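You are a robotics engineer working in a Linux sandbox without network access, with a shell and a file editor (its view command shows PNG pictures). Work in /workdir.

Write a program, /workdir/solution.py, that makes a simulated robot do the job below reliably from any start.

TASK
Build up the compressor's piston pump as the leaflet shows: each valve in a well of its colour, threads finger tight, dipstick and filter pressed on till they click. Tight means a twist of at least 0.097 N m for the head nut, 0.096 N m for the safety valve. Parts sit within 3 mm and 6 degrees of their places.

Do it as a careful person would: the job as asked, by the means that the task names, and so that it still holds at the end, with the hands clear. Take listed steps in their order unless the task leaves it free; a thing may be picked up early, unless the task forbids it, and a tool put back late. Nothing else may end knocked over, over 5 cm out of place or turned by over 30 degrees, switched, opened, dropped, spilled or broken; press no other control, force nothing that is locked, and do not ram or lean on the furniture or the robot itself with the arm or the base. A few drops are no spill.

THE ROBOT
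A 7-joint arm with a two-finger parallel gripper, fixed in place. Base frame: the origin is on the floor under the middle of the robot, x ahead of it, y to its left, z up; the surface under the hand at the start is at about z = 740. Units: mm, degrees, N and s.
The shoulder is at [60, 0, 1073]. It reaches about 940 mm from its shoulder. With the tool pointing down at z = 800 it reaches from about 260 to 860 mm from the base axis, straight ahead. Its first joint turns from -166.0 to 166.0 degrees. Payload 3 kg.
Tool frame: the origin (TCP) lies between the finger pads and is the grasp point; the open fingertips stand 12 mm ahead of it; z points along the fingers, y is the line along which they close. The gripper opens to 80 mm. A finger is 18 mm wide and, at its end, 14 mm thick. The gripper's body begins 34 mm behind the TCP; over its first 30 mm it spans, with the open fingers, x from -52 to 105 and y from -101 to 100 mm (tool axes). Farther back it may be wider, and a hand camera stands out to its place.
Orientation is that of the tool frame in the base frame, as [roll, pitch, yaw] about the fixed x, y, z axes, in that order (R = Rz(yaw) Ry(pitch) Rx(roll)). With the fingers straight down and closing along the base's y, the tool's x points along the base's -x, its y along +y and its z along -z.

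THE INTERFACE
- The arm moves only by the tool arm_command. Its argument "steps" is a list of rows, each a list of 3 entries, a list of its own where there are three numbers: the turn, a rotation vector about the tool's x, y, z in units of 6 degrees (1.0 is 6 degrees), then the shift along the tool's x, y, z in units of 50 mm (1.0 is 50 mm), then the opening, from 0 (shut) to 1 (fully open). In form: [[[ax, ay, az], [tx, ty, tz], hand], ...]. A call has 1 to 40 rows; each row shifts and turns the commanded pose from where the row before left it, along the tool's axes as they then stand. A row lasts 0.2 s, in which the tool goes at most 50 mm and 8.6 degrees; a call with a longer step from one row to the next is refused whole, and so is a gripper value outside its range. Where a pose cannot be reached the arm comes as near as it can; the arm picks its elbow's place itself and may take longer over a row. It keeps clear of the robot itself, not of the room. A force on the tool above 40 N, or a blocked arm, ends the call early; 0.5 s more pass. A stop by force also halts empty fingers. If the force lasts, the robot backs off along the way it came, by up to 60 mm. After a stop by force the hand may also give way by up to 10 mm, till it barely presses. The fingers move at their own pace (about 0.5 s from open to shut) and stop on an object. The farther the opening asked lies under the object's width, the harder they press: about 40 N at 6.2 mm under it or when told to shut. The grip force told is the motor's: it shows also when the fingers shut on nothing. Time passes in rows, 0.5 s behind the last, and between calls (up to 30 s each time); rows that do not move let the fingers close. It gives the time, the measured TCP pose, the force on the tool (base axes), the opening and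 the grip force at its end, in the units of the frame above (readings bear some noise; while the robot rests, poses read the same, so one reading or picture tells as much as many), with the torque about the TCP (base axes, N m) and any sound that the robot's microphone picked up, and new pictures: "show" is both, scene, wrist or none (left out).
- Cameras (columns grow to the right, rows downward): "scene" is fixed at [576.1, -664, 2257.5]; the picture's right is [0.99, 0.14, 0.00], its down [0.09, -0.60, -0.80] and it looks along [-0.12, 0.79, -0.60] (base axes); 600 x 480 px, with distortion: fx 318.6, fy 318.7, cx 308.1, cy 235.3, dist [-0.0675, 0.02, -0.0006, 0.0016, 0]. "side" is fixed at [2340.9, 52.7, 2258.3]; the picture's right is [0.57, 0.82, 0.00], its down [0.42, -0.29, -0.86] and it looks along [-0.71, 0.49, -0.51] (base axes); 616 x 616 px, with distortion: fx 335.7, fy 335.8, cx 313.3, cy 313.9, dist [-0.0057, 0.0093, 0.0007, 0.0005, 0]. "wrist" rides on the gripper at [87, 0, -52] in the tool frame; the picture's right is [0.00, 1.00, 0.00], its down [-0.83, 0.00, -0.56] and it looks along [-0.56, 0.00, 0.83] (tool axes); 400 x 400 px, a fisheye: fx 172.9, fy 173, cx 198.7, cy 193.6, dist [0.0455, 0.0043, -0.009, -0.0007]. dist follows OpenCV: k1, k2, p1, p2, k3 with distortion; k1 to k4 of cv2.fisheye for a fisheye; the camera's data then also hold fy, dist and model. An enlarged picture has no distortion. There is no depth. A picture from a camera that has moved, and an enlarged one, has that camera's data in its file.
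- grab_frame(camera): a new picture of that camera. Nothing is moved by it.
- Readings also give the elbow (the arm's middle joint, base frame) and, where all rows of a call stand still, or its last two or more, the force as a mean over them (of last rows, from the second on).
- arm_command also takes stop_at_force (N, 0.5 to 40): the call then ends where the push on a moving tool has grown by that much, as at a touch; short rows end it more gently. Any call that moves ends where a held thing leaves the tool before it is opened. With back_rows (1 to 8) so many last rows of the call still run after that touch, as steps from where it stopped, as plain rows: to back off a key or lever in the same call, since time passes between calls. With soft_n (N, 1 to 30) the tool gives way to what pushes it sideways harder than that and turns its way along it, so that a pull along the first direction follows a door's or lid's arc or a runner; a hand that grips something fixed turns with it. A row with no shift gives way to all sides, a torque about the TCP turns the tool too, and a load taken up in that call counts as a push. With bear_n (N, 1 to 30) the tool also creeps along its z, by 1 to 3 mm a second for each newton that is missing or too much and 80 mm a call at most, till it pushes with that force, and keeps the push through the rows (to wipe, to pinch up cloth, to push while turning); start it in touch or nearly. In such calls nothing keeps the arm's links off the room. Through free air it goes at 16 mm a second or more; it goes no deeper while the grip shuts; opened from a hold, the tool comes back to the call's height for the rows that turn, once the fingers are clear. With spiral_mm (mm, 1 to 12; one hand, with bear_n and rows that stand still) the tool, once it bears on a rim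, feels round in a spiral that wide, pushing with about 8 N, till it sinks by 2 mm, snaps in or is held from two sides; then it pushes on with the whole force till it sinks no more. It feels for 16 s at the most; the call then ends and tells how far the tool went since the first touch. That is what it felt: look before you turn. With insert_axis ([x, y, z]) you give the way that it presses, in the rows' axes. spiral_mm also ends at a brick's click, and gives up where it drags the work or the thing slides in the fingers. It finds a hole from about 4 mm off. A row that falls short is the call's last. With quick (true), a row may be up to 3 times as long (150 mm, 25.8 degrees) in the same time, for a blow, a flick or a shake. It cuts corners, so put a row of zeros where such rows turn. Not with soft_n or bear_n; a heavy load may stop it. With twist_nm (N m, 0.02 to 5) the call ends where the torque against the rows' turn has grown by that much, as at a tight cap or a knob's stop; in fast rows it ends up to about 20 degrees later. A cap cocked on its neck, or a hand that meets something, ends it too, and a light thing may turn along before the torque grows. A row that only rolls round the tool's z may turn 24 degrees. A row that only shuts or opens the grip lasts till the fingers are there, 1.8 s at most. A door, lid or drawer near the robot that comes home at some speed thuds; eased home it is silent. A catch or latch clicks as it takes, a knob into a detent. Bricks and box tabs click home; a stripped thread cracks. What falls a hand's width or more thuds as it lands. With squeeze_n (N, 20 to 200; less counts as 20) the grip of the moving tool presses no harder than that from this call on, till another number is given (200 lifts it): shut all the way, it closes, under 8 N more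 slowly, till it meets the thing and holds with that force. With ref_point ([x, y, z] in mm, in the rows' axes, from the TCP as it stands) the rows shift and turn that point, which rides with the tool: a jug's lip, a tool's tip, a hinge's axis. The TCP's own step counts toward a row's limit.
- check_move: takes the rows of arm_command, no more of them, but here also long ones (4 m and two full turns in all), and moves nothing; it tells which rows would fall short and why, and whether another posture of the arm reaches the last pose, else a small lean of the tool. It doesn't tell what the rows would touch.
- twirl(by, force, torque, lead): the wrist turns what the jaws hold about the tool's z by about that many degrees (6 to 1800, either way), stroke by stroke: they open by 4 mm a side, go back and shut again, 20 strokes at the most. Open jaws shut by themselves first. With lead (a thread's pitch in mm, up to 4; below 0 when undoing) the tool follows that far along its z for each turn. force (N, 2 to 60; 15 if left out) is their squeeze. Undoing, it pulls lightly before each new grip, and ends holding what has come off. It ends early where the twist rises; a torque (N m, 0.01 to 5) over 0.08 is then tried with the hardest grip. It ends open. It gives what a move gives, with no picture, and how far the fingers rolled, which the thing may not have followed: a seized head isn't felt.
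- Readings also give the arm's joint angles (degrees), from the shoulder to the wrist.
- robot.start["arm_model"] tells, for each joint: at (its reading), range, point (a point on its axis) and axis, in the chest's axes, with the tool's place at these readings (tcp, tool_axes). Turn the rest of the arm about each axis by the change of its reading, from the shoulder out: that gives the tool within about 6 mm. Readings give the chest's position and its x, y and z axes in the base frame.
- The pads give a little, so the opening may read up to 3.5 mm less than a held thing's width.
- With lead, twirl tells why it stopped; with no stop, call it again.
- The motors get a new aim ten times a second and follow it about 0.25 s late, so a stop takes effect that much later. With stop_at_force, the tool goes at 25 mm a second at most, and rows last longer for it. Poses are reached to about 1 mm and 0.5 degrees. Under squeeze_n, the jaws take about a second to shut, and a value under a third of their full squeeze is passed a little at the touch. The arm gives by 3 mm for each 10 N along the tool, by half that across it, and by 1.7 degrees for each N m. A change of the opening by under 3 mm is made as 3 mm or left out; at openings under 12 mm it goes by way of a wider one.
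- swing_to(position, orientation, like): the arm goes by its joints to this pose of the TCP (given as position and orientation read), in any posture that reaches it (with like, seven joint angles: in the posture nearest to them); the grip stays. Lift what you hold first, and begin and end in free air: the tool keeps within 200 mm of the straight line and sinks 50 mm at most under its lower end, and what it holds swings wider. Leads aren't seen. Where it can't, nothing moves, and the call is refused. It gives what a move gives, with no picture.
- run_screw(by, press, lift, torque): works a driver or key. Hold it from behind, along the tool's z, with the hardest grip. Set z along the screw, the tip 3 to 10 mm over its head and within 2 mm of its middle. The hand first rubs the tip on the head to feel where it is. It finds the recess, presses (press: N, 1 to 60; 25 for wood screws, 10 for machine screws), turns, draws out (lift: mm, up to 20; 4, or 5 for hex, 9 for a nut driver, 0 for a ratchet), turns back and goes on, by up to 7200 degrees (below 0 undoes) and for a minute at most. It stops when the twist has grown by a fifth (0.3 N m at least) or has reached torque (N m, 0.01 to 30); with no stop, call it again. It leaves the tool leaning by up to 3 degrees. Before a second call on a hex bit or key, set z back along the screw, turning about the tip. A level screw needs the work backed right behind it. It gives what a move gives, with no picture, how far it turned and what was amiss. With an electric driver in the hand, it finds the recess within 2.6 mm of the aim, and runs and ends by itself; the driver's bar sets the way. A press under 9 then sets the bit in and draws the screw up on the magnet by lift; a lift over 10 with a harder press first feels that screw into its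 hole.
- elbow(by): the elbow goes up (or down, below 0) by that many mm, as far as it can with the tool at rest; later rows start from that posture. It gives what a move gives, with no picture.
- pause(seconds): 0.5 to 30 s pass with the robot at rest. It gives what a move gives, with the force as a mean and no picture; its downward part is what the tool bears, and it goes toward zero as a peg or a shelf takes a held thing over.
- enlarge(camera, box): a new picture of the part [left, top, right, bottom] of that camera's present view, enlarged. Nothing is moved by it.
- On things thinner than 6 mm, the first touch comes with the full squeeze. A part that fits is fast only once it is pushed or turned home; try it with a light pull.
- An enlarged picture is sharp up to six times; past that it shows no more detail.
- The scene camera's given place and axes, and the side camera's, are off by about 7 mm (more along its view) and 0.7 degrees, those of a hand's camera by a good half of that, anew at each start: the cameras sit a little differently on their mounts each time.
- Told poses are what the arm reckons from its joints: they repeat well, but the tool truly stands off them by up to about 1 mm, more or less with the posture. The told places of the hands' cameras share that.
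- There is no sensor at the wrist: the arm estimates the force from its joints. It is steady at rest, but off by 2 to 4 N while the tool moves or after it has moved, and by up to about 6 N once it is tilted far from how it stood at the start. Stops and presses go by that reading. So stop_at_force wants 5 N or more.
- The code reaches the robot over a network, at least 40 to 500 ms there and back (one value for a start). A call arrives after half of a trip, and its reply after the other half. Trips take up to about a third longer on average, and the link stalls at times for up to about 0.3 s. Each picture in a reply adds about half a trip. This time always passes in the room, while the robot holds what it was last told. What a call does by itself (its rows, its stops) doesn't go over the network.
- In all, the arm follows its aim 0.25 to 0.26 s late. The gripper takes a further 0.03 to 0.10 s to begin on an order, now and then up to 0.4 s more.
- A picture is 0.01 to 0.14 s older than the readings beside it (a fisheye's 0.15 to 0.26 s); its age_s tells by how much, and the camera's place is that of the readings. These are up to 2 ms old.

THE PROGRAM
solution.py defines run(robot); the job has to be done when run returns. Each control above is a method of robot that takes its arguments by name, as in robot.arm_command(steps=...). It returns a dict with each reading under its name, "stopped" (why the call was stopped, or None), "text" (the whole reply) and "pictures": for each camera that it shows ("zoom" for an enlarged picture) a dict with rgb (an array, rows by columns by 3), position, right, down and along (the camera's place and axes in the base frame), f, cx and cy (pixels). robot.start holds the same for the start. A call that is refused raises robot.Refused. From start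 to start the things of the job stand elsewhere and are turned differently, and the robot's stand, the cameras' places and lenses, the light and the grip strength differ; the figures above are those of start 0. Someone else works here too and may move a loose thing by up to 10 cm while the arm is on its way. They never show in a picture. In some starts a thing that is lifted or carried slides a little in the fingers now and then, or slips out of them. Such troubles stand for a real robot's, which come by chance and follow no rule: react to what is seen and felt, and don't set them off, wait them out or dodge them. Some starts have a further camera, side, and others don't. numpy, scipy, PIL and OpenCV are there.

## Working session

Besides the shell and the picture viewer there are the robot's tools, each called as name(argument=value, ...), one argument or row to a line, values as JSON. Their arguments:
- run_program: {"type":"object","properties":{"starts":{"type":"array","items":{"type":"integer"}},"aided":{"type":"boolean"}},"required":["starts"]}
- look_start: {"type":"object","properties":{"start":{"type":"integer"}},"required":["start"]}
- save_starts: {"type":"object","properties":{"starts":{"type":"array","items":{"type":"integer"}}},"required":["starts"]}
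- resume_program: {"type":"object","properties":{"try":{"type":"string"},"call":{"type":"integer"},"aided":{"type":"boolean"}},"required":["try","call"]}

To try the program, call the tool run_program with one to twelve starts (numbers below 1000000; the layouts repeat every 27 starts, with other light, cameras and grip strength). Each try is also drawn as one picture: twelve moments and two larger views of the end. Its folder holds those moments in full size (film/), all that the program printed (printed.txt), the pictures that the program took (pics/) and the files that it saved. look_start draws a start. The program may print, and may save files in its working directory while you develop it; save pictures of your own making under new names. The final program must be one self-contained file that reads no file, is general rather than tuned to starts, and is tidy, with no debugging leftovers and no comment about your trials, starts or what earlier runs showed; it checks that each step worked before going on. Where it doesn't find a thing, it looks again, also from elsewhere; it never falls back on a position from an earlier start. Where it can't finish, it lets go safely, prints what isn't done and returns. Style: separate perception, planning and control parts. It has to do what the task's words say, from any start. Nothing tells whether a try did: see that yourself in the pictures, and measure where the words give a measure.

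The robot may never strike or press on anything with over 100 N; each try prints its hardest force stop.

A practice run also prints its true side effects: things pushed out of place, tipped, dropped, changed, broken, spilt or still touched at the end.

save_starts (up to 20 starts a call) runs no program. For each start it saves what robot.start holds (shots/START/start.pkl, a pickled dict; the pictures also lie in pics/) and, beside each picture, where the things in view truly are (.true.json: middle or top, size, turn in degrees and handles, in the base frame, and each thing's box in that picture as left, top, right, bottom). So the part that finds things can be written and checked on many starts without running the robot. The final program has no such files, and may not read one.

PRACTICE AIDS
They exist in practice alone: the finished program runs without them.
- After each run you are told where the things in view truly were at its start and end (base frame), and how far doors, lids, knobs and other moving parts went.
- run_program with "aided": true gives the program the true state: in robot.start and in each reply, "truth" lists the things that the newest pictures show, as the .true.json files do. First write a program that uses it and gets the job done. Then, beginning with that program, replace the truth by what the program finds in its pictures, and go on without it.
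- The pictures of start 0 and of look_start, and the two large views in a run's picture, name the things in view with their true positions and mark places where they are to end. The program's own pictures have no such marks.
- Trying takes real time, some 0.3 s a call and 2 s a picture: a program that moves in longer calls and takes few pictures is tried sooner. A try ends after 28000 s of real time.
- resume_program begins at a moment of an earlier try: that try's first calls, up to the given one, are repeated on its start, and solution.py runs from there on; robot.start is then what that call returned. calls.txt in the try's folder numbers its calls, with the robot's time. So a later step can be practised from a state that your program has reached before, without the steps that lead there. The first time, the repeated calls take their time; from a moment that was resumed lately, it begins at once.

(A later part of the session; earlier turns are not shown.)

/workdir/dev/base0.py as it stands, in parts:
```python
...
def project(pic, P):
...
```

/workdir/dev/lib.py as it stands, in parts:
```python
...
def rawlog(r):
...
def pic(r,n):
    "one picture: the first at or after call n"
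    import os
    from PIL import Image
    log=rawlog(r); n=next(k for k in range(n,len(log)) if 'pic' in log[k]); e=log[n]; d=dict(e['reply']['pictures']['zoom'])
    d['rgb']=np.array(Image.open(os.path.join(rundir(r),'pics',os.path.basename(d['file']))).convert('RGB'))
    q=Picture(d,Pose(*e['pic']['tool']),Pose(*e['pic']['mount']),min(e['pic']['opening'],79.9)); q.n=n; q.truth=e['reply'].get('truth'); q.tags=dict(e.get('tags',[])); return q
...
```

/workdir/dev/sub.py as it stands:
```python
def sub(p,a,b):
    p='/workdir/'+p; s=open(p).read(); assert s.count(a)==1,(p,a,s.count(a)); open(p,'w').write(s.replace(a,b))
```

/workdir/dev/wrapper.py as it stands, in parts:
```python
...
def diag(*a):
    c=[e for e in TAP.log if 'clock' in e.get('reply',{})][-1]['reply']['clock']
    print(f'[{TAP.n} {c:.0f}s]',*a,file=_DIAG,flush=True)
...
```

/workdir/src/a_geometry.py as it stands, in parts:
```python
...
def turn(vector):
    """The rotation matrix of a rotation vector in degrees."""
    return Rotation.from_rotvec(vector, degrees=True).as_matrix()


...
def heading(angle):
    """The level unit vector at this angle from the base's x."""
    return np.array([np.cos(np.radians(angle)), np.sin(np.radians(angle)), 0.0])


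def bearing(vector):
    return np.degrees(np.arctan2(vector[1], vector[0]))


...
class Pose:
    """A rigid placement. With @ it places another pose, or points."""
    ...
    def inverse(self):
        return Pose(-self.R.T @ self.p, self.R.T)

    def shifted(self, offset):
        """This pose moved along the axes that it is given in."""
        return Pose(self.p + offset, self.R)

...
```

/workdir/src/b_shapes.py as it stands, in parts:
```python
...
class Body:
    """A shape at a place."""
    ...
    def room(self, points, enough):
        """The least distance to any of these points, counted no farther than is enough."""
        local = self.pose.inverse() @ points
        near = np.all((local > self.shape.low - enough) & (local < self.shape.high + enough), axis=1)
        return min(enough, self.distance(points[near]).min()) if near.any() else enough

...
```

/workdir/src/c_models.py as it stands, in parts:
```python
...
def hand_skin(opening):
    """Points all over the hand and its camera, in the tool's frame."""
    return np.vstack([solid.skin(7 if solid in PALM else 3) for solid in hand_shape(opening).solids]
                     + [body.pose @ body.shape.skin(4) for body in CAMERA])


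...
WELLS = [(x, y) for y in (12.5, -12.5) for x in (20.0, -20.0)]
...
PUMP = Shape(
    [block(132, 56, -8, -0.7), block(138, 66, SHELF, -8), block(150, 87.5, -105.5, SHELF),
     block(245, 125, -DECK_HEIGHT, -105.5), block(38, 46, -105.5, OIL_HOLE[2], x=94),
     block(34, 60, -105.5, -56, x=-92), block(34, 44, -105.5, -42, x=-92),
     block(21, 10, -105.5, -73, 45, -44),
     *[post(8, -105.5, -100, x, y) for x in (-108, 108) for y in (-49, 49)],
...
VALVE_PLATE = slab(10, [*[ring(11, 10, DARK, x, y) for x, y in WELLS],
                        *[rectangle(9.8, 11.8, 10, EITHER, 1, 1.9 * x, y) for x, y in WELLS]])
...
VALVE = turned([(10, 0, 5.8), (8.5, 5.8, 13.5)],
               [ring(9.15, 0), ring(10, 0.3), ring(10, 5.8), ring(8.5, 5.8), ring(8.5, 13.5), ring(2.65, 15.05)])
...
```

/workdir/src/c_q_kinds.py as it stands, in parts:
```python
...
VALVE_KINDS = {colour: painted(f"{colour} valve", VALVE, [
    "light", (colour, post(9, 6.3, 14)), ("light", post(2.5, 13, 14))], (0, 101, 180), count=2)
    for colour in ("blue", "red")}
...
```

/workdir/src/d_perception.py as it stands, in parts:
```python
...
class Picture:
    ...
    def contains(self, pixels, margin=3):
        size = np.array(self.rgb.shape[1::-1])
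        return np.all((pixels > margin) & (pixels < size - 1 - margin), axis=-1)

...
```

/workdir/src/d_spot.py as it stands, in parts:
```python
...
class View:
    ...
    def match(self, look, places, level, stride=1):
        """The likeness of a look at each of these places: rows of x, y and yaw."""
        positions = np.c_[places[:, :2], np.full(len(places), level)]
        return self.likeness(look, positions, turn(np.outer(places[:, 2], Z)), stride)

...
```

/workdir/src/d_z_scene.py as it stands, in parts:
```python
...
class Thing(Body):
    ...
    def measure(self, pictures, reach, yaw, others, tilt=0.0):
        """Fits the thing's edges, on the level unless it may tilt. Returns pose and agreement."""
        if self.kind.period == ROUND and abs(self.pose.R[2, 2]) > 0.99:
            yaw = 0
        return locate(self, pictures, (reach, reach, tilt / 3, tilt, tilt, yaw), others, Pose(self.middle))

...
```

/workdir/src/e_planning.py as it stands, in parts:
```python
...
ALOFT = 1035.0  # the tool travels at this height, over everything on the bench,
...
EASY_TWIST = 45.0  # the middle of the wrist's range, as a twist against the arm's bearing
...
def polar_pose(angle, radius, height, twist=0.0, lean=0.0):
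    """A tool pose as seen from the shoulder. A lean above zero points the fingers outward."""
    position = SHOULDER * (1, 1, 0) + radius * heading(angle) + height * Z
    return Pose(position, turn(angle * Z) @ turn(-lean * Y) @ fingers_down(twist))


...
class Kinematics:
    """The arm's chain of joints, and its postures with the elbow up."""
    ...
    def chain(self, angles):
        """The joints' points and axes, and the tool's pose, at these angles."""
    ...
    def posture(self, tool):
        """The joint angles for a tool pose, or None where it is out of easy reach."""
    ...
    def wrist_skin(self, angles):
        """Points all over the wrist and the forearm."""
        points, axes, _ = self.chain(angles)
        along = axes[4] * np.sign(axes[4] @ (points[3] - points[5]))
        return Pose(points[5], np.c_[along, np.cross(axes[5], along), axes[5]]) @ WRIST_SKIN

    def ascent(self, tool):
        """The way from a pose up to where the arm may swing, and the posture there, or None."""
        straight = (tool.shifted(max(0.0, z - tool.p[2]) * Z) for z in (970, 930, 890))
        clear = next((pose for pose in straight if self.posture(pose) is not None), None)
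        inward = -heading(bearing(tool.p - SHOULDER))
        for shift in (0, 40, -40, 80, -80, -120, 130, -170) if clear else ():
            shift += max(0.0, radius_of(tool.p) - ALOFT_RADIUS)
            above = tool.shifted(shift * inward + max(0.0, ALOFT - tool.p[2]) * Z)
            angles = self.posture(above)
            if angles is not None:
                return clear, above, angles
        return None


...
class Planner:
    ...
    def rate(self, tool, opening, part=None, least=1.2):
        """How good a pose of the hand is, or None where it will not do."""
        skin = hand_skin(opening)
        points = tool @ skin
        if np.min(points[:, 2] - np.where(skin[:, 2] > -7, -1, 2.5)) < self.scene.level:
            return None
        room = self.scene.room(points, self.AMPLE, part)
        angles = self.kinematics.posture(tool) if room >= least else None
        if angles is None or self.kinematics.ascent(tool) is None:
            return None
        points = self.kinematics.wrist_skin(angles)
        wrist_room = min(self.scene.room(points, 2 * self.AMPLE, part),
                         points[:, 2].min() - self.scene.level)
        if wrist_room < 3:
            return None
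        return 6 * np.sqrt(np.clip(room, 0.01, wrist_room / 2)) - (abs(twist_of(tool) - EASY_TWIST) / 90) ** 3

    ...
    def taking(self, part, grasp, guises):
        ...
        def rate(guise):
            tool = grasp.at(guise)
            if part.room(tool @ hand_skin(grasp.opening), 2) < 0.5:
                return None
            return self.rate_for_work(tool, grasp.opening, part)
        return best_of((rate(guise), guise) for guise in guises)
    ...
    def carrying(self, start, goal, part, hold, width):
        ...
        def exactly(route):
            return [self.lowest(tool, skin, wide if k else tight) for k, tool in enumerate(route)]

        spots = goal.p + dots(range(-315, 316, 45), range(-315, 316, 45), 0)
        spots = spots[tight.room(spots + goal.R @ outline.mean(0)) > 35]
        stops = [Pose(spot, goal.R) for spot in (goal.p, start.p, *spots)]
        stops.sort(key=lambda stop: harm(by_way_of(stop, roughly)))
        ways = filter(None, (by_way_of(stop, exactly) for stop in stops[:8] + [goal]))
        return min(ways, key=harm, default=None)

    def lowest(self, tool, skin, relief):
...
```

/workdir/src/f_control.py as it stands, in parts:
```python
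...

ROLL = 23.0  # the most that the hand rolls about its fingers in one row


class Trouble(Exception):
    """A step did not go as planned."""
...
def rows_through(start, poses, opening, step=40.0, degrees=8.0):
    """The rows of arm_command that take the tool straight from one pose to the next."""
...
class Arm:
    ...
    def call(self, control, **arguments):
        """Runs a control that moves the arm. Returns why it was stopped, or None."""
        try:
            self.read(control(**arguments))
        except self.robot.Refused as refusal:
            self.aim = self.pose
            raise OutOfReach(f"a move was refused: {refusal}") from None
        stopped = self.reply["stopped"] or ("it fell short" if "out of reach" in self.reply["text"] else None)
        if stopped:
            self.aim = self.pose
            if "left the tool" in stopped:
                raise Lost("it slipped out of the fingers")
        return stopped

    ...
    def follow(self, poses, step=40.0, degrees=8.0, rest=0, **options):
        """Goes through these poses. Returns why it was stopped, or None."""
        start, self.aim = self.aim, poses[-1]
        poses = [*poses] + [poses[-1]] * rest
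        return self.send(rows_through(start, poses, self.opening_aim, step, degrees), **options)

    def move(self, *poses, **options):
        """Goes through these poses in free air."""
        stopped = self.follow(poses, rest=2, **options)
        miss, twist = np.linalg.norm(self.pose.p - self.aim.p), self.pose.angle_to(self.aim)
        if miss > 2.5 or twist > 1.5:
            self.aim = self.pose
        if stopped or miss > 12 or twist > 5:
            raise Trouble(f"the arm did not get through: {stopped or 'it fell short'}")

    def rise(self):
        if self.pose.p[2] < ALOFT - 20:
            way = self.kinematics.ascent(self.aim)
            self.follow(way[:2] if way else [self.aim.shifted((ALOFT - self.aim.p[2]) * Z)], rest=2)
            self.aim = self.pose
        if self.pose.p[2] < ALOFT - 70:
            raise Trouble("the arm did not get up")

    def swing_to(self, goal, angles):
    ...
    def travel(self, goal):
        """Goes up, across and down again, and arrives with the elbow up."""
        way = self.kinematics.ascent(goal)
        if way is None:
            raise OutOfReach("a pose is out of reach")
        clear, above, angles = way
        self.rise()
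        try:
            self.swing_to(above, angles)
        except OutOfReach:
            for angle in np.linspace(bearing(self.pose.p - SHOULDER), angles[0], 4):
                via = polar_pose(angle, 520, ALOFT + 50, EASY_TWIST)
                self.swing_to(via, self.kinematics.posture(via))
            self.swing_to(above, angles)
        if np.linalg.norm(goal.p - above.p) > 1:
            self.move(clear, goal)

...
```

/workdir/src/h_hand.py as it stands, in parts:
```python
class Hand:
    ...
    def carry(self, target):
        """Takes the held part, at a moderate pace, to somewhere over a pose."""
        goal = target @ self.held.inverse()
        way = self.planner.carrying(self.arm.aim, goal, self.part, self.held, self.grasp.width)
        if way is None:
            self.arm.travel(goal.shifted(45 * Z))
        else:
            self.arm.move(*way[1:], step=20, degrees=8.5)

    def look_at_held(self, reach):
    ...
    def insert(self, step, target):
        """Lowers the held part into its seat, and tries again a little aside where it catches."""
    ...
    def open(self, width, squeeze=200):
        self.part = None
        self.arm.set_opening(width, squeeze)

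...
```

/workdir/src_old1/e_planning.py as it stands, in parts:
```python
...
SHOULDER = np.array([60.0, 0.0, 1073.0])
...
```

View /workdir/view/a.png

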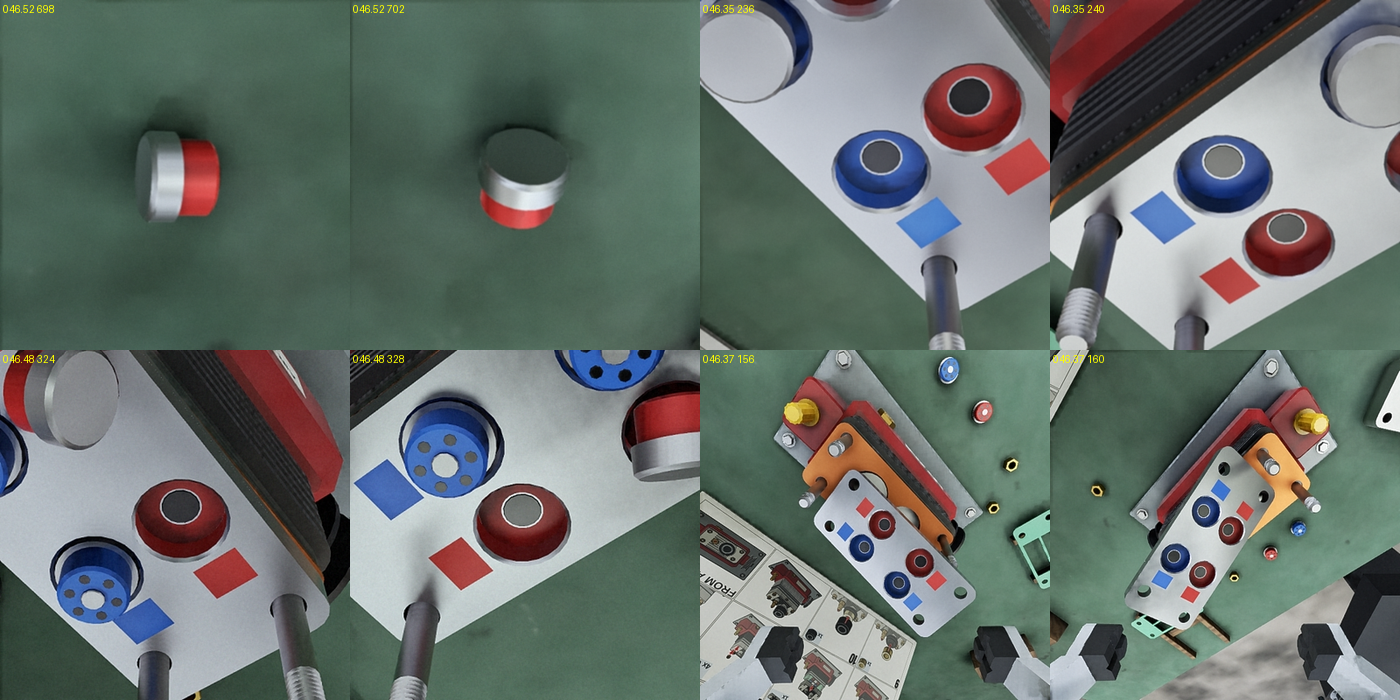

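```bash
cd /workdir/dev && cat > pq.py <<'E'
from lib import *
import re
rows=[]
for d in sorted(sum([glob.glob(f'/workdir/runs/{r}*') for r in sys.argv[1:]],[])):
    log=pickle.load(open(d+'/log.pkl','rb')); K=Kinematics(log[0]['reply']); name=''
    for l in open(d+'/diag.txt'):
        m=re.match(r'\[(\d+) \d+s\] ([A-Z ]+) (direct|MOVE)',l)
        if m: name=m[2]+m[3]
        if 'carried; q' in l:
            n=int(l[1:].split()[0]); R=log[n]['reply']; tool=Pose(R['position'],Rotation.from_euler('xyz',R['orientation'],degrees=True).as_matrix())
            q=np.array(R['joint angles']); p=K.posture(tool)
            if p is None: rows.append((999,d[-11:],n,name,q,None,0)); continue
            e=np.linalg.norm(K.chain(p)[0][3]-K.chain(q)[0][3]); w=np.linalg.norm(K.wrist_skin(p)-K.wrist_skin(q),axis=1).max()
            rows.append((np.abs(q-p)[:6].max(),d[-11:],n,name,q.round(),p.round(),e,w))
rows.sort(key=lambda r:-r[0]); print(len(rows),np.percentile([r[0] for r in rows],[50,80,90,95,99]))
for r in rows[:16]: print(*[np.round(x) if not isinstance(x,(str,type(None))) else x for x in r])
E
timeout 400 python pq.py 041 043 045 046
```

```text
849 [10.4  23.5  36.52 48.18 90.37]
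999 041_start22 676 SAFETY VALVEdirect [  45.    2.   -2.  147.  158.   53. -169.] None 0
275.0 046_start41 757 SAFETY VALVEdirect [  72.  -31.  -62.  148. -132.    5.  101.] [  28.  -18.    0.  145.  143.    2. -145.] 148.0 317.0
114.0 046_start34 396 BLUE VALVEMOVE [ 38.  46.  23. 120. -18. -11. -22.] [  70.   41.    0.  109.   96.   10. -114.] 127.0 271.0
112.0 046_start52 467 BLUE VALVEMOVE [-48.  66.  56. 149.  -9.  -7.  88.] [ 25.  26.   0. 140. 103.  46.  18.] 321.0 389.0
110.0 041_start24 149  [-38.  36.  43. 151. -10. -12. -54.] [  20.   22.    0.  139.  100.   18. -137.] 173.0 265.0
110.0 043_start20 707 RED VALVEMOVE [103.  64. -56. 150.   4. -11. -87.] [  31.   25.    0.  140. -107.   44.  -18.] 313.0 380.0
105.0 045_start27 292 BLUE VALVEMOVE [-15.  46.  36. 130.  -4. -12. -48.] [  29.   35.    0.  118.  100.   17. -127.] 161.0 250.0
104.0 045_start28 377 BLUE VALVEMOVE [ 30.  48.  28. 121. -10. -10. -34.] [  66.   41.    0.  109.   94.   13. -115.] 137.0 244.0
91.0 046_start57 146 DIPSTICKdirect [-48.  84.  74. 121. -22.  45. -89.] [  22.   30.    0.  117.   69.   74. -145.] 353.0 403.0
90.0 045_start32 368 RED VALVEMOVE [ 96.  74. -65. 150. -29. -24. -61.] [  20.   25.    0.  142. -119.   42.  -16.] 353.0 389.0
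84.0 045_start56 574 HEAD NUTMOVE [ 12.  35.  37. 138. -40.  14. -38.] [  63.   26.    0.  137.   44.   15. -100.] 155.0 231.0
84.0 045_start27 996 FILTER ELEMENTMOVE [-32.  34.  42. 141. -40.  15. -48.] [  23.   23.    0.  141.   44.   16. -109.] 162.0 236.0
80.0 045_start46 326 BLUE VALVEMOVE [ 79.  63. -58. 136.  -9.   8. -73.] [ 14.  32.   0. 129. -89.  48. -26.] 276.0 323.0
72.0 041_start26 2333 HEAD NUTMOVE [  4.  41.  57. 145.  -2.  13. -94.] [  71.   20.    0.  139.   70.   35. -143.] 207.0 260.0
70.0 046_start33 177 DIPSTICKdirect [ -21.   68.   67.  117.   22.   15. -109.] [  37.   34.    0.  111.   92.   57. -141.] 257.0 297.0
64.0 046_start44 871 HEAD NUTMOVE [ 26.  29.  31. 141. -39.  14. -29.] [ 68.  24.   0. 142.  25.  12. -76.] 117.0 176.0
```

```bash
cd /workdir && grep -rl "would\|fall short" runs/00*/printed.txt runs/01*/printed.txt | head -3; grep -rh "check_move" -A2 runs/00[1-3]*/calls.txt | cut -c1-400 | head; ls runs/001*
```

```text
runs/011_start2/printed.txtls: cannot access 'runs/001*': No such file or directory
```

```bash
cd /workdir && grep -n "would\|fall short" runs/011_start2/printed.txt | cut -c1-900 | head -4; cat src/a_geometry.py | sed -n 1,101p
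```

```text
7:{'stopped': None, 'text': 'would fall short: row 2 (row 2: the arm is stretched; short by 196.0 mm and 47.0 degrees; no clear posture reaches the last pose from here)', 'would fall short': 'row 2 (row 2: the arm is stretched; short by 196.0 mm and 47.0 degrees; no clear posture reaches the last pose from here)', 'truth': [{'name': 'copper gasket', 'centre': [223.0, 575.0, 755.0], 'size': [132.0, 56.0, 2.0], 'yaw': -38.0, 'tilt': 0, 'foot_top_z': [754.0, 755.0]}, {'name': 'valve plate', 'centre': [371.0, 737.0, 745.0], 'size': [132.0, 56.0, 10.0], 'yaw': -170.0, 'tilt': 0, 'foot_top_z': [740.0, 750.0]}, {'name': 'delivery valve', 'centre': [483.0, 334.0, 747.0], 'size': [20.0, 20.0, 15.0], 'yaw': 142.0, 'tilt': 0, 'foot_top_z': [740.0, 755.0]}, {'name': 'intake valve', 'centre': [664.0, 322.0, 747.0], 'size': [20.0, 20.0, 15.0], 'yaw': -16.0, 'tilt': 0, 'foot_top_z': [740.0, 755.0]}, {'
"""Builds up the compressor's piston pump as its leaflet shows.

The file has five parts: geometry, the models of the parts, perception, planning, control and
the job itself. Lengths are in mm, angles in degrees and forces in N.
"""
import copy
import functools
import itertools
from dataclasses import dataclass, field

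import cv2
import numpy as np
from scipy.ndimage import maximum_filter1d, minimum_filter1d
from scipy.spatial.transform import Rotation

# ======================================================================================
# Geometry
# ======================================================================================

X, Y, Z = np.eye(3)


def turn(vector):
    """The rotation matrix of a rotation vector in degrees."""
    return Rotation.from_rotvec(vector, degrees=True).as_matrix()


def turn_vector(matrix):
    return Rotation.from_matrix(matrix).as_rotvec(degrees=True)


def unit(vector):
    return vector / np.maximum(np.linalg.norm(vector, axis=-1, keepdims=True), 1e-9)


def heading(angle):
    """The level unit vector at this angle from the base's x."""
    return np.array([np.cos(np.radians(angle)), np.sin(np.radians(angle)), 0.0])


def bearing(vector):
    return np.degrees(np.arctan2(vector[1], vector[0]))


def apart(points, point):
    """Distances on the level."""
    return np.linalg.norm((points - point)[..., :2], axis=-1)


def wrap(angle, period=360.0):
    return (angle + period / 2) % period - period / 2


def swing(start, end):
    """The shortest rotation vector that takes one unit vector to another."""
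    normal = np.cross(start, end)
    return unit(normal) * np.degrees(np.arctan2(np.linalg.norm(normal), start @ end))


def fingers_down(azimuth):
    """The tool's axes with the fingers straight down and the hand camera facing that way."""
    return turn(azimuth * Z) @ np.diag([-1.0, 1.0, -1.0])


class Pose:
    """A rigid placement. With @ it places another pose, or points."""

    def __init__(self, position=(0, 0, 0), axes=None):
        self.p = np.array(position, float)
        self.R = np.eye(3) if axes is None else np.array(axes, float)

    @classmethod
    def level(cls, position, yaw):
        return cls(position, turn(yaw * Z))

    def __matmul__(self, other):
        if isinstance(other, Pose):
            return Pose(self.R @ other.p + self.p, self.R @ other.R)
        return np.asarray(other, float) @ self.R.T + self.p

    def inverse(self):
        return Pose(-self.R.T @ self.p, self.R.T)

    def shifted(self, offset):
        """This pose moved along the axes that it is given in."""
        return Pose(self.p + offset, self.R)

    def nudged(self, step):
        """This pose moved along its own axes (step[:3]) and turned about them (step[3:])."""
        return self @ Pose(step[:3], turn(step[3:]))

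    def angle_to(self, other):
        return np.linalg.norm(turn_vector(self.R.T @ other.R))

    @property
    def yaw(self):
        return bearing(self.R[:, 0])

    @property
    def tilt(self):
        return np.degrees(np.arccos(np.clip(self.R[2, 2], -1, 1)))
```

```bash
cd /workdir && sed -n 8p runs/011_start2/printed.txt | cut -c1-260; cd dev; cat > cw.py <<'E'
"my postures along the carries that were run"
from lib import *
def way_of(r,n):
    log=rawlog(r); k=n-1
    while 'position' not in log[k].get('reply',{}): k-=1
    R=log[k]['reply']; tool=Pose(R['position'],Rotation.from_euler('xyz',R['orientation'],degrees=True).as_matrix()); out=[tool]
    for a,t,_ in log[n]['args']['steps']: tool=tool@Pose(np.array(t)*50,turn(np.array(a)*6)); out.append(tool)
    return out,R['joint angles'],Kinematics(log[0]['reply'])
if __name__=='__main__':
  for a in sys.argv[1:]:
    r,n=a.split(':'); W,q,K=way_of(r,int(n)); print(a,'from',q,'to',rawlog(r)[int(n)]['reply']['joint angles'])
    for t in W[::4]:
        p=K.posture(t); print('   ',t.p.round(),round(180-t.tilt),None if p is None else p.round())
E
python cw.py 046.50:217 046.41:757 046.57:145
```

```text
{'stopped': None, 'text': 'every row is in reach', 'every row is in reach': '', 'truth': [{'name': 'copper gasket', 'centre': [223.0, 575.0, 755.0], 'size': [132.0, 56.0, 2.0], 'yaw': -38.0, 'tilt': 0, 'foot_top_z': [754.0, 755.0]}, {'name': 'valve plate', 'ce
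046.50:217 from [45.7, 24.1, 1.7, 143.1, 94.8, 45.3, 17.1] to [124.5, 53.1, -30.7, 110.4, 146.7, -32.8, -207.0]
    [282. 370. 771.] 48 [ 47.  24.   0. 143.  95.  46.  17.]
    [275. 376. 799.] 44 [ 52.  18.   0. 146.  97.  39.   5.]
    [262. 387. 802.] 36 [ 61.  16.   0. 146. 106.  26. -27.]
    [249. 398. 816.] 29 [ 69.  15.   0. 144. 115.  13. -59.]
    [236. 409. 821.] 24 [ 62.  17.   0. 159. -13. -20.  30.]
    [223. 421. 821.] 24 [  61.   16.    0.  142. -110.    5.   94.]
    [210. 432. 816.] 28 [ 68.  16.   0. 144. -94.  18.  54.]
    [198. 443. 802.] 35 [ 77.  19.   0. 141. -86.  31.  22.]
    [185. 454. 787.] 44 [ 84.  25.   0. 136. -79.  44.  -9.]
    [167. 460. 777.] 48 [ 89.  28.   0. 133. -75.  50. -25.]
    [133. 460. 777.] 48 [ 94.  28.   0. 133. -71.  52. -24.]
046.41:757 from [67.1, 42.9, 0.5, 105.4, -49.9, 70.9, -30.5] to [72.2, -30.7, -62.5, 147.6, -132.4, 5.4, 100.8]
    [381. 447. 780.] 53 [ 68.  43.   0. 105. -50.  71. -31.]
    [398. 406. 787.] 47 [ 62.  34.   0. 120. -60.  57.  -7.]
    [421. 351. 798.] 43 [ 52.  25.   0. 133. -80.  42.  28.]
    [438. 310. 845.] 42 [ 43.  14.   0. 141. -96.  32.  51.]
    [444. 296. 916.] 42 [ 40.   1.   0. 146. -91.  28.  47.]
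    [461. 255. 941.] 44 [  29.   -3.    0.  148. -114.   16.   78.]
    [470. 235. 993.] 46 [  23.  -11.    0.  148. -117.    7.   84.]
    [ 481.  207. 1042.] 49 None
    [ 495.  173. 1052.] 54 [  28.  -17.    0.  145.  142.    2. -144.]
046.57:145 from [105.9, 39.8, -1.7, 107.7, -31.2, 54.3, -34.6] to [-67.8, 83.0, 72.5, 140.4, -28.4, 44.8, -88.0]
    [-16. 560. 769.] 31 [104.  40.   0. 108. -33.  55. -34.]
    [ 20. 534. 786.] 25 [ 99.  31.   0. 121. -37.  42. -29.]
    [ 69. 499. 795.] 18 [ 89.  23.   0. 135. -45.  24. -23.]
    [117. 465. 804.] 15 [ 77.  19.   0. 144. -60.   8. -13.]
    [166. 431. 804.] 19 [ 73.  18.   0. 156. -12. -14. -60.]
    [215. 396. 806.] 27 [  74.   15.    0.  145.  114.   12. -178.]
    [263. 362. 812.] 36 [  58.   12.    0.  150.  103.   27. -175.]
    [312. 327. 815.] 45 [  42.   13.    0.  150.   90.   42. -171.]
    [360. 293. 816.] 55 [  27.   19.    0.  144.   78.   57. -166.]
    [397. 267. 854.] 62 [  18.   18.    0.  139.   68.   69. -158.]
    [419. 268. 878.] 65 [  16.   18.    0.  136.   66.   74. -153.]
```

```bash
cd /workdir/dev && cat > pq2.py <<'E'
from cw import *
import re
def job(d):
    rows=[]; log=rawlog(d); K=Kinematics(log[0]['reply']); name=''; n0=None
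    for l in open(d+'/diag.txt'):
        m=re.match(r'\[(\d+) \d+s\] ([A-Z ]+) (direct|MOVE)',l)
        if m: name=m[2]+m[3]
        if '  way (' in l: n0=int(l[1:].split()[0])
        if 'way None' in l: n0=None
        if 'carried; q' in l and n0:
            n=int(l[1:].split()[0]); W=[]
            for k in range(n0+1,n+1): W+=way_of(d,k)[0]
            P=[K.posture(t) for t in W]; Q=np.array([p for p in P if p is not None]); q=np.array(log[n]['reply']['joint angles'])
            rows.append((d[-11:],n,name,np.abs(np.diff(Q,axis=0)).max(),sum(p is None for p in P),np.abs(q-Q[-1])[:6].max()))
    return rows
if __name__=='__main__':
    from multiprocessing import Pool
    R=[x for o in Pool(2).map(job,sorted(sum([glob.glob(f'/workdir/runs/{r}*') for r in sys.argv[1:]],[]))) for x in o]
    A=np.array([r[3:] for r in R],float)
    for lo,hi in itertools.pairwise([0,10,13,16,20,25,30,40,60,100,400]):
        s=(A[:,0]>=lo)&(A[:,0]<hi)
        if s.any(): print(lo,hi,s.sum(),'None',(A[s,1]>0).sum(),'dev',np.percentile(A[s,2],[50,90,100]).round(),'dip direct',sum(r[2]=='DIPSTICKdirect' for r,t in zip(R,s) if t),'other direct',sum(r[2].endswith('direct') and r[2][0]!='D' for r,t in zip(R,s) if t))
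E
time timeout 500 python pq2.py 041 043 045 046
```

```text
0 10 744 None 1 dev [10. 30. 71.] dip direct 23 other direct 522
10 13 48 None 1 dev [ 10.  48. 110.] dip direct 10 other direct 15
13 16 19 None 1 dev [26. 58. 84.] dip direct 3 other direct 7
16 20 6 None 1 dev [ 8. 29. 48.] dip direct 3 other direct 0
20 25 6 None 0 dev [ 51.  92. 104.] dip direct 1 other direct 0
25 30 6 None 0 dev [ 33.  97. 104.] dip direct 2 other direct 1
30 40 6 None 1 dev [ 26. 113. 115.] dip direct 1 other direct 1
40 60 3 None 2 dev [72. 81. 84.] dip direct 1 other direct 0
60 100 3 None 2 dev [ 7. 19. 22.] dip direct 0 other direct 0
100 400 4 None 1 dev [101. 226. 275.] dip direct 1 other direct 1
real	0m21.268s
user	0m36.774s
sys	0m1.146s
```

```bash
cd /workdir && cat dev/sub.py; python - <<'E'
import sys; sys.path.insert(0,'dev')
from sub import sub
P='src/e_planning.py'
sub(P,'''    def ascent(self, tool):
        """The way from a pose up to where the arm may swing, and the posture there, or None."""
        straight = (tool.shifted(max(0.0, z - tool.p[2]) * Z) for z in (970, 930, 890))
''','''    def is_smooth(self, way):
        """Whether the arm can follow these poses without its wrist flipping over."""
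        postures = [angles for angles in map(self.posture, way) if angles is not None]
        return np.all(np.abs(np.diff(postures, axis=0)) < 20)

    def ascent(self, tool, start=None):
        """The way from a pose up to where the arm may swing, and the posture there, or None.

        Where the posture at the start is given, the wrist does not flip over on that way.
        """
        straight = (tool.shifted(max(0.0, z - tool.p[2]) * Z) for z in (970, 930, 890))
''')
sub(P,'''            if angles is not None:
                return clear, above, angles
''','''            if angles is not None and (start is None or np.abs(angles - start).max() < 80):
                return clear, above, angles
''')
sub(P,"if angles is None or self.kinematics.ascent(tool) is None:","if angles is None or self.kinematics.ascent(tool, angles) is None:")
sub(P,'''        return min(ways, key=harm, default=None)
''','''        return next(filter(self.kinematics.is_smooth, sorted(ways, key=harm)), None)
''')
sub(P,'''            if part.room(tool @ hand_skin(grasp.opening), 2) < 0.5:
                return None
''','''            shutting = (tool @ hand_skin(width) for width in np.arange(grasp.opening - 20, grasp.width, -20))
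            if (part.room(tool @ hand_skin(grasp.opening), 2) < 0.5
                    or any(self.scene.room(points, 1, part) < 0 for points in shutting)):
                return None
''')
C='src/f_control.py'
sub(C,'''    def rise(self):
        if self.pose.p[2] < ALOFT - 20:
            way = self.kinematics.ascent(self.aim)
            self.follow(way[:2] if way else [self.aim.shifted((ALOFT - self.aim.p[2]) * Z)], rest=2)
            self.aim = self.pose
        if self.pose.p[2] < ALOFT - 70:
            raise Trouble("the arm did not get up")
''','''    def can_follow(self, poses):
        """Whether the robot finds all of these poses in reach, one after the other."""
        poses = poses[::-(1 + len(poses) // 40)][::-1]
        rows = rows_through(self.aim, poses, self.opening_aim, np.inf, np.inf)
        return "fall short" not in self.robot.check_move(steps=rows)["text"]

    def ascent(self, tool):
        return self.kinematics.ascent(tool, self.kinematics.posture(tool)) or self.kinematics.ascent(tool)

    def rise(self):
        """Goes up to where the arm may swing; by its joints if it cannot go straight."""
        if self.pose.p[2] < ALOFT - 20:
            way = self.ascent(self.aim) or [self.aim.shifted((ALOFT - self.aim.p[2]) * Z)]
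            stopped = self.follow(way[:2], rest=2)
            self.aim = self.pose
            if stopped == FELL_SHORT and self.pose.p[2] < ALOFT - 70:
                self.swing_by(bearing(self.pose.p - SHOULDER))
        if self.pose.p[2] < ALOFT - 70:
            raise Trouble("the arm did not get up")

    def swing_by(self, angle):
        """Swings to an easy pose at this bearing."""
        via = polar_pose(angle, 520, ALOFT + 50, EASY_TWIST)
        self.swing_to(via, self.kinematics.posture(via))
''')
sub(C,'''        way = self.kinematics.ascent(goal)
''','''        way = self.ascent(goal)
''')
sub(C,'''                via = polar_pose(angle, 520, ALOFT + 50, EASY_TWIST)
                self.swing_to(via, self.kinematics.posture(via))
            self.swing_to(above, angles)''','''                self.swing_by(angle)
            self.swing_to(above, angles)''')
sub(C,'''("it fell short" if "out of reach"''','''(FELL_SHORT if "out of reach"''')
sub(C,'''{stopped or 'it fell short'}''','''{stopped or FELL_SHORT}''')
sub(C,'''in one row
''','''in one row
FELL_SHORT = "it fell short"
''')
H='src/h_hand.py'
sub(H,'''        if way is None:
            self.arm.travel(goal.shifted(45 * Z))
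        else:
            self.arm.move(*way[1:], step=20, degrees=8.5)
''','''        if way and self.arm.can_follow(way[1:]):
            self.arm.move(*way[1:], step=20, degrees=8.5)
        else:
            self.arm.travel(goal.shifted(45 * Z))
''')
E
cat src/b_shapes.py | sed -n 60,181p
```

```text
def sub(p,a,b):
    p='/workdir/'+p; s=open(p).read(); assert s.count(a)==1,(p,a,s.count(a)); open(p,'w').write(s.replace(a,b))
        flats = np.array([heading(angle) for angle in range(30, 360, 60)])
        self.normals = unit(np.vstack([Z, flats[:3], flats + Z])).T
        self.limits = np.repeat([self.half[2], width / 2, (width / 2 + self.half[2] - bevel) / 2 ** 0.5], [1, 3, 6])
        self.edges = np.vstack([hexagon(width - 2 * bevel, bottom), hexagon(width, bottom + bevel),
                                hexagon(width - 2 * bevel, top), hexagon(width, top - bevel),
                                ridges(width, bottom + 1, top - 1)])

    def hides(self, points, eye):
        return np.less(*passage((points - self.middle) @ self.normals, (eye - points) @ self.normals,
                                self.limits - 0.02))

    def distance(self, points):
        return (np.abs((points - self.middle) @ self.normals) - self.limits).max(1)


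def block(length, width, bottom, top, x=0.0, y=0.0):
    return Solid((x - length / 2, y - width / 2, bottom), (x + length / 2, y + width / 2, top))


def post(radius, bottom, top, x=0.0, y=0.0):
    return Solid((x - radius, y - radius, bottom), (x + radius, y + radius, top), is_round=True)


def segment(start, end, look=EITHER, spacing=2.0):
    """Samples of a straight edge: rows of point, direction and look. Its inside is to the left."""
    start, end = np.array(start, float), np.array(end, float)
    count = max(3, int(np.linalg.norm(end - start) / spacing))
    along = (np.arange(count)[:, None] + 0.5) / count
    return np.c_[start + along * (end - start), np.tile([*unit(end - start), look], (count, 1))]


def ring(radius, z, look=EITHER, x=0.0, y=0.0):
    """Samples of a level circle."""
    angles = np.linspace(0, 2 * np.pi, int(16 + 2.5 * radius), endpoint=False)
    cos, sin, one = np.cos(angles), np.sin(angles), np.ones_like(angles)
    return np.c_[x + radius * cos, y + radius * sin, z * one, -sin, cos, 0 * one, look * one]


def polygon(corners, z, look=EITHER, cut=0.0, spacing=2.0):
    """Samples of a level polygon's sides, less a cut at each corner."""
    corners = np.c_[corners, np.full(len(corners), z)]
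    return np.vstack([segment(a + cut * unit(b - a), b - cut * unit(b - a), look, spacing)
                      for a, b in zip(corners, np.roll(corners, -1, 0))])


def rectangle(length, width, z, look=EITHER, cut=0.5, x=0.0, y=0.0):
    corners = np.array([(1, 1), (-1, 1), (-1, -1), (1, -1)]) * (length / 2, width / 2) + (x, y)
    return polygon(corners, z, look, cut, spacing=2.5)


def hexagon(across_flats, z, look=EITHER):
    corners = [heading(a)[:2] * across_flats / np.sqrt(3) for a in range(0, 360, 60)]
    return polygon(corners, z, look, cut=0.6, spacing=0.8)


def ridges(across_flats, bottom, top):
    """Samples of the six upright edges of a hexagon."""
    corners = [heading(angle) * across_flats / np.sqrt(3) for angle in range(0, 360, 60)]
    return np.vstack([segment(c + bottom * Z, c + top * Z, spacing=1.5) for c in corners])


class Shape:
    """Solids, the edges on them, and the posts among them whose flanks show as edges too."""

    def __init__(self, solids, edges=(), flanks=()):
        self.solids, self.flanks = list(solids), list(flanks)
        self.edges = np.vstack([np.zeros((0, 7)), *edges])
        self.low = np.min([solid.middle - solid.half for solid in self.solids], axis=0)
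        self.high = np.max([solid.middle + solid.half for solid in self.solids], axis=0)
        self.radius = np.linalg.norm(np.maximum(-self.low, self.high))

    def edges_from(self, eye):
        edges = [self.edges]
        for flank in self.flanks:
            toward = (eye - flank.middle) * (1, 1, 0)
            angle = np.degrees(np.arccos(min(1.0, flank.half[0] / np.linalg.norm(toward))))
            for side in (1, -1):
                middle = flank.middle + flank.half[0] * heading(bearing(toward) + side * angle)
                reach = side * (flank.half[2] - 0.5) * Z
                edges.append(segment(middle - reach, middle + reach, spacing=1.0))
        return np.vstack(edges)

    def skin(self, spacing):
        return np.vstack([solid.skin(spacing) for solid in self.solids])


@dataclass(eq=False)
class Body:
    """A shape at a place."""
    shape: Shape
    pose: Pose

    def hides(self, points, eye):
        local = self.pose.inverse()
        points, eye = local @ points, local @ eye
        return np.any([solid.hides(points, eye) for solid in self.shape.solids], axis=0)

    def distance(self, points):
        points = self.pose.inverse() @ points
        return np.min([solid.distance(points) for solid in self.shape.solids], axis=0)

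    def room(self, points, enough):
        """The least distance to any of these points, counted no farther than is enough."""
        local = self.pose.inverse() @ points
        near = np.all((local > self.shape.low - enough) & (local < self.shape.high + enough), axis=1)
        return min(enough, self.distance(points[near]).min()) if near.any() else enough

    def corners(self):
        return self.pose @ self.shape.skin(np.inf)

    @property
    def middle(self):
        return self.pose @ ((self.shape.low + self.shape.high) / 2)

    @property
    def bottom(self):
        """The height of the lowest point."""
        up = self.pose.R[2]
        return self.pose.p[2] + min(
            up @ solid.middle - abs(up[2]) * solid.half[2]
            - np.linalg.norm(up[:2] * solid.half[:2], 2 if solid.is_round else 1)
            for solid in self.shape.solids)
```

```bash
cd /workdir/dev && cat > we.py <<'E'
from sc import *
def pump_of(r):
    d=[v for e in rawlog(r) for k,v in e.get('tags',[]) if k=='scene'][0]; return Pose(*d['pump'])
if __name__=='__main__':
  for r,n0 in (('045.45',560),('046.35',196),('046.48',286)):
    log=rawlog(r); pump=pump_of(r); out=[]
    for n in range(n0,len(log)):
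        e=log[n]
        if 'pic' not in e: continue
        z=e['reply']['pictures']['zoom']; cam=Pose(*e['pic']['tool'])@Pose(*e['pic']['mount']); P=cam.inverse()@(pump@np.array([(x,y,12) for x,y in WELLS]))
        uv=z['f']*P[:,:2]/P[:,2:]+(z['cx'],z['cy']); res=z['f']/P[:,2].mean(); m=12*res; ok=((uv>m)&(uv<600-m)).all(1)&(P[:,2]>0)
        if res>2.5 and ok.any(): out.append((n,round(res,1),''.join(str(k) for k in np.flatnonzero(ok))))
    print(r,out[:40])
E
timeout 200 python we.py; python -c "
from lib import *
print(pic('046.35',236).rgb.shape)"
```

```text
045.45 [(572, np.float64(4.2), '02'), (573, np.float64(4.2), '02'), (574, np.float64(4.5), '0123'), (575, np.float64(4.4), '01'), (579, np.float64(4.6), '0123'), (580, np.float64(4.2), '02'), (581, np.float64(4.2), '02'), (582, np.float64(4.5), '0123'), (583, np.float64(4.5), '0123'), (584, np.float64(4.5), '0123'), (585, np.float64(4.5), '13'), (587, np.float64(4.5), '0123'), (588, np.float64(4.5), '13'), (589, np.float64(4.4), '3'), (592, np.float64(4.8), '0123'), (596, np.float64(4.9), '023'), (600, np.float64(4.0), '0123'), (604, np.float64(4.1), '123'), (608, np.float64(4.8), '0123'), (612, np.float64(4.9), '023'), (616, np.float64(4.2), '2'), (618, np.float64(4.5), '023'), (619, np.float64(4.4), '02'), (620, np.float64(4.4), '0123'), (622, np.float64(4.4), '13'), (623, np.float64(4.2), '13'), (624, np.float64(4.2), '2'), (626, np.float64(4.5), '02'), (627, np.float64(4.5), '3'), (628, np.float64(4.5), '023'), (629, np.float64(4.5), '123'), (631, np.float64(4.4), '13'), (632, np.float64(4.5), '0123'), (635, np.float64(4.8), '0123'), (639, np.float64(4.9), '023'), (643, np.float64(4.0), '0123'), (647, np.float64(4.1), '23'), (655, np.float64(5.1), '13'), (659, np.float64(4.3), '13'), (693, np.float64(3.2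), '0123')]
046.35 [(202, np.float64(4.5), '013'), (203, np.float64(4.5), '0123'), (204, np.float64(4.5), '0123'), (205, np.float64(4.4), '3'), (207, np.float64(4.6), '0123'), (208, np.float64(4.5), '13'), (209, np.float64(4.5), '1'), (211, np.float64(4.5), '0123'), (212, np.float64(4.2), '02'), (213, np.float64(4.4), '3'), (215, np.float64(4.2), '012'), (218, np.float64(4.2), '012'), (219, np.float64(4.2), '02'), (220, np.float64(4.3), '02'), (224, np.float64(4.2), '02'), (225, np.float64(4.3), '02'), (236, np.float64(5.5), '13'), (240, np.float64(5.1), '0123'), (253, np.float64(4.6), '0123'), (254, np.float64(4.5), '02'), (255, np.float64(4.5), '02'), (256, np.float64(4.5), '0123'), (257, np.float64(4.4), '13'), (258, np.float64(4.2), '13'), (259, np.float64(4.5), '0123'), (260, np.float64(4.5), '0123'), (261, np.float64(4.5), '02'), (262, np.float64(4.2), '2'), (264, np.float64(4.4), '123'), (266, np.float64(4.4), '02'), (267, np.float64(4.4), '3'), (268, np.float64(4.2), '13'), (270, np.float64(4.2), '13'), (271, np.float64(4.2), '2'), (273, np.float64(4.3), '02'), (274, np.float64(4.3), '13'), (276, np.float64(4.2), '13'), (278, np.float64(4.2), '2'), (279, np.float64(4.3), '02'), (290, np.float64(5.5), '13')]
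046.48 [(291, np.float64(4.2), '012'), (292, np.float64(4.2), '02'), (293, np.float64(4.5), '0123'), (294, np.float64(4.4), '013'), (295, np.float64(4.5), '13'), (298, np.float64(4.4), '3'), (299, np.float64(4.6), '0123'), (300, np.float64(4.2), '012'), (301, np.float64(4.2), '02'), (302, np.float64(4.5), '0123'), (303, np.float64(4.4), '1'), (304, np.float64(4.4), '013'), (306, np.float64(4.4), '3'), (307, np.float64(4.4), '1'), (309, np.float64(4.2), '012'), (310, np.float64(4.2), '02'), (311, np.float64(4.4), '013'), (315, np.float64(4.2), '023'), (316, np.float64(4.2), '02'), (317, np.float64(4.2), '012'), (318, np.float64(4.2), '02'), (324, np.float64(5.2), '13'), (328, np.float64(5.4), '123'), (332, np.float64(4.4), '0123'), (350, np.float64(4.5), '02'), (351, np.float64(4.4), '02'), (353, np.float64(4.5), '123'), (354, np.float64(4.4), '123'), (355, np.float64(4.2), '13'), (356, np.float64(4.6), '0123'), (359, np.float64(4.4), '02'), (360, np.float64(4.4), '0123'), (362, np.float64(4.4), '123'), (364, np.float64(4.4), '013'), (367, np.float64(4.4), '02'), (369, np.float64(4.2), '13'), (371, np.float64(4.2), '2'), (374, np.float64(4.4), '3'), (376, np.float64(4.2), '13'), (387, np.float64(4.4), '0123')]
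(400, 400, 3)
```

```bash
cd /workdir/dev && cat > we2.py <<'E'
from we import *
def tumbles():
    for tilt in (0,20,75,100,125,155,180):
        for a in np.linspace(0,360,1+int(12*np.sin(np.radians(tilt))),endpoint=False): yield turn(tilt*heading(a))
def job(a):
    r,ns,colour=a; pump=pump_of(r); pics=[pic(r,n) for n in ns]; plate=Body(VALVE_PLATE,pump@Pose(1.5*Z)); others=[Body(PUMP,pump),plate]; out=[]; kind=VALVE_KINDS[colour]
    for w,(x,y) in enumerate(WELLS):
        c=pump@(x,y,14); t=time.time()
        if not all(p.contains(p.project(c),30) for p in pics): continue
        R=[]
        for axes in tumbles():
            th=Thing(VALVE,Pose(c,axes)@Pose(-6.75*Z),kind); th.pose,ag=th.measure(pics,3,0,others,14); R.append((ag,th))
        R.sort(key=lambda v:-v[0]); out.append(f'{r} {ns} well {w} %.0fs '%(time.time()-t)+' | '.join('%.2f t%.0f %s'%(ag,th.pose.tilt,(pump.inverse()@th.middle-(x,y,0)).round(1)) for ag,th in R[:3]))
    return out
if __name__=='__main__':
    from multiprocessing import Pool
    for o in Pool(2).imap(job,[('045.45',(592,596),'red'),('045.45',(574,632),'red'),('046.35',(203,253),'blue'),('046.35',(236,240),'blue'),('046.48',(293,356),'red'),('046.48',(324,328),'red')]): print(*o,sep='\n')
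E
time timeout 500 python we2.py
```

```text
045.45 (592, 596) well 0 18s 0.91 t1 [ 0.4  0.  12.7] | 0.90 t1 [ 0.4  0.  12.7] | 0.90 t1 [ 0.4  0.  12.7]
045.45 (592, 596) well 2 17s 0.80 t27 [ 0.5  0.4 16.2] | 0.80 t27 [ 0.6  0.4 16.2] | 0.79 t27 [ 0.5  0.4 16.1]
045.45 (574, 632) well 0 18s 0.76 t5 [ 1.1  1.3 10.6] | 0.70 t1 [ 1.   0.4 11.6] | 0.68 t1 [ 1.1  0.7 11.9]
045.45 (574, 632) well 2 17s 0.60 t23 [ 1.2  0.7 13. ] | 0.56 t174 [ 1.   1.7 11.5] | 0.56 t171 [-0.3  0.7 15. ]
046.35 (203, 253) well 0 18s 0.84 t174 [ 2.3  1.8 11.3] | 0.82 t176 [ 2.   1.7 11.9] | 0.80 t178 [ 1.7  1.9 11.8]
046.35 (236, 240) well 1 17s 0.51 t142 [-2.7  1.4  6.9] | 0.48 t151 [-1.3 -0.7  7.1] | 0.48 t152 [-1.3  0.9  6.8]
046.35 (236, 240) well 3 17s 0.44 t157 [ 0.5 -1.6  9.3] | 0.40 t129 [-1.2  0.   7.4] | 0.40 t153 [0.7 1.  8.5]
046.48 (293, 356) well 0 18s 0.68 t165 [ 0.3 -2.1 15.2] | 0.68 t10 [-0.8  0.2 12.1] | 0.68 t165 [ 0.3 -2.1 15.3]
046.48 (293, 356) well 2 18s 0.49 t124 [-0.1 -0.5 18.2] | 0.46 t126 [-0.4 -0.3 12.7] | 0.42 t114 [-0.7  1.5 11.3]
046.48 (324, 328) well 1 17s 0.98 t0 [-0.7  0.  12.8] | 0.98 t0 [-0.7  0.  12.8] | 0.98 t0 [-0.7  0.  12.8]
046.48 (324, 328) well 3 17s 0.50 t136 [-3.4  0.2  7.8] | 0.47 t142 [-3.   1.3  7.4] | 0.47 t156 [-1.6  0.7  7.1]
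real	1m45.658s
user	3m2.273s
sys	0m8.622s
```

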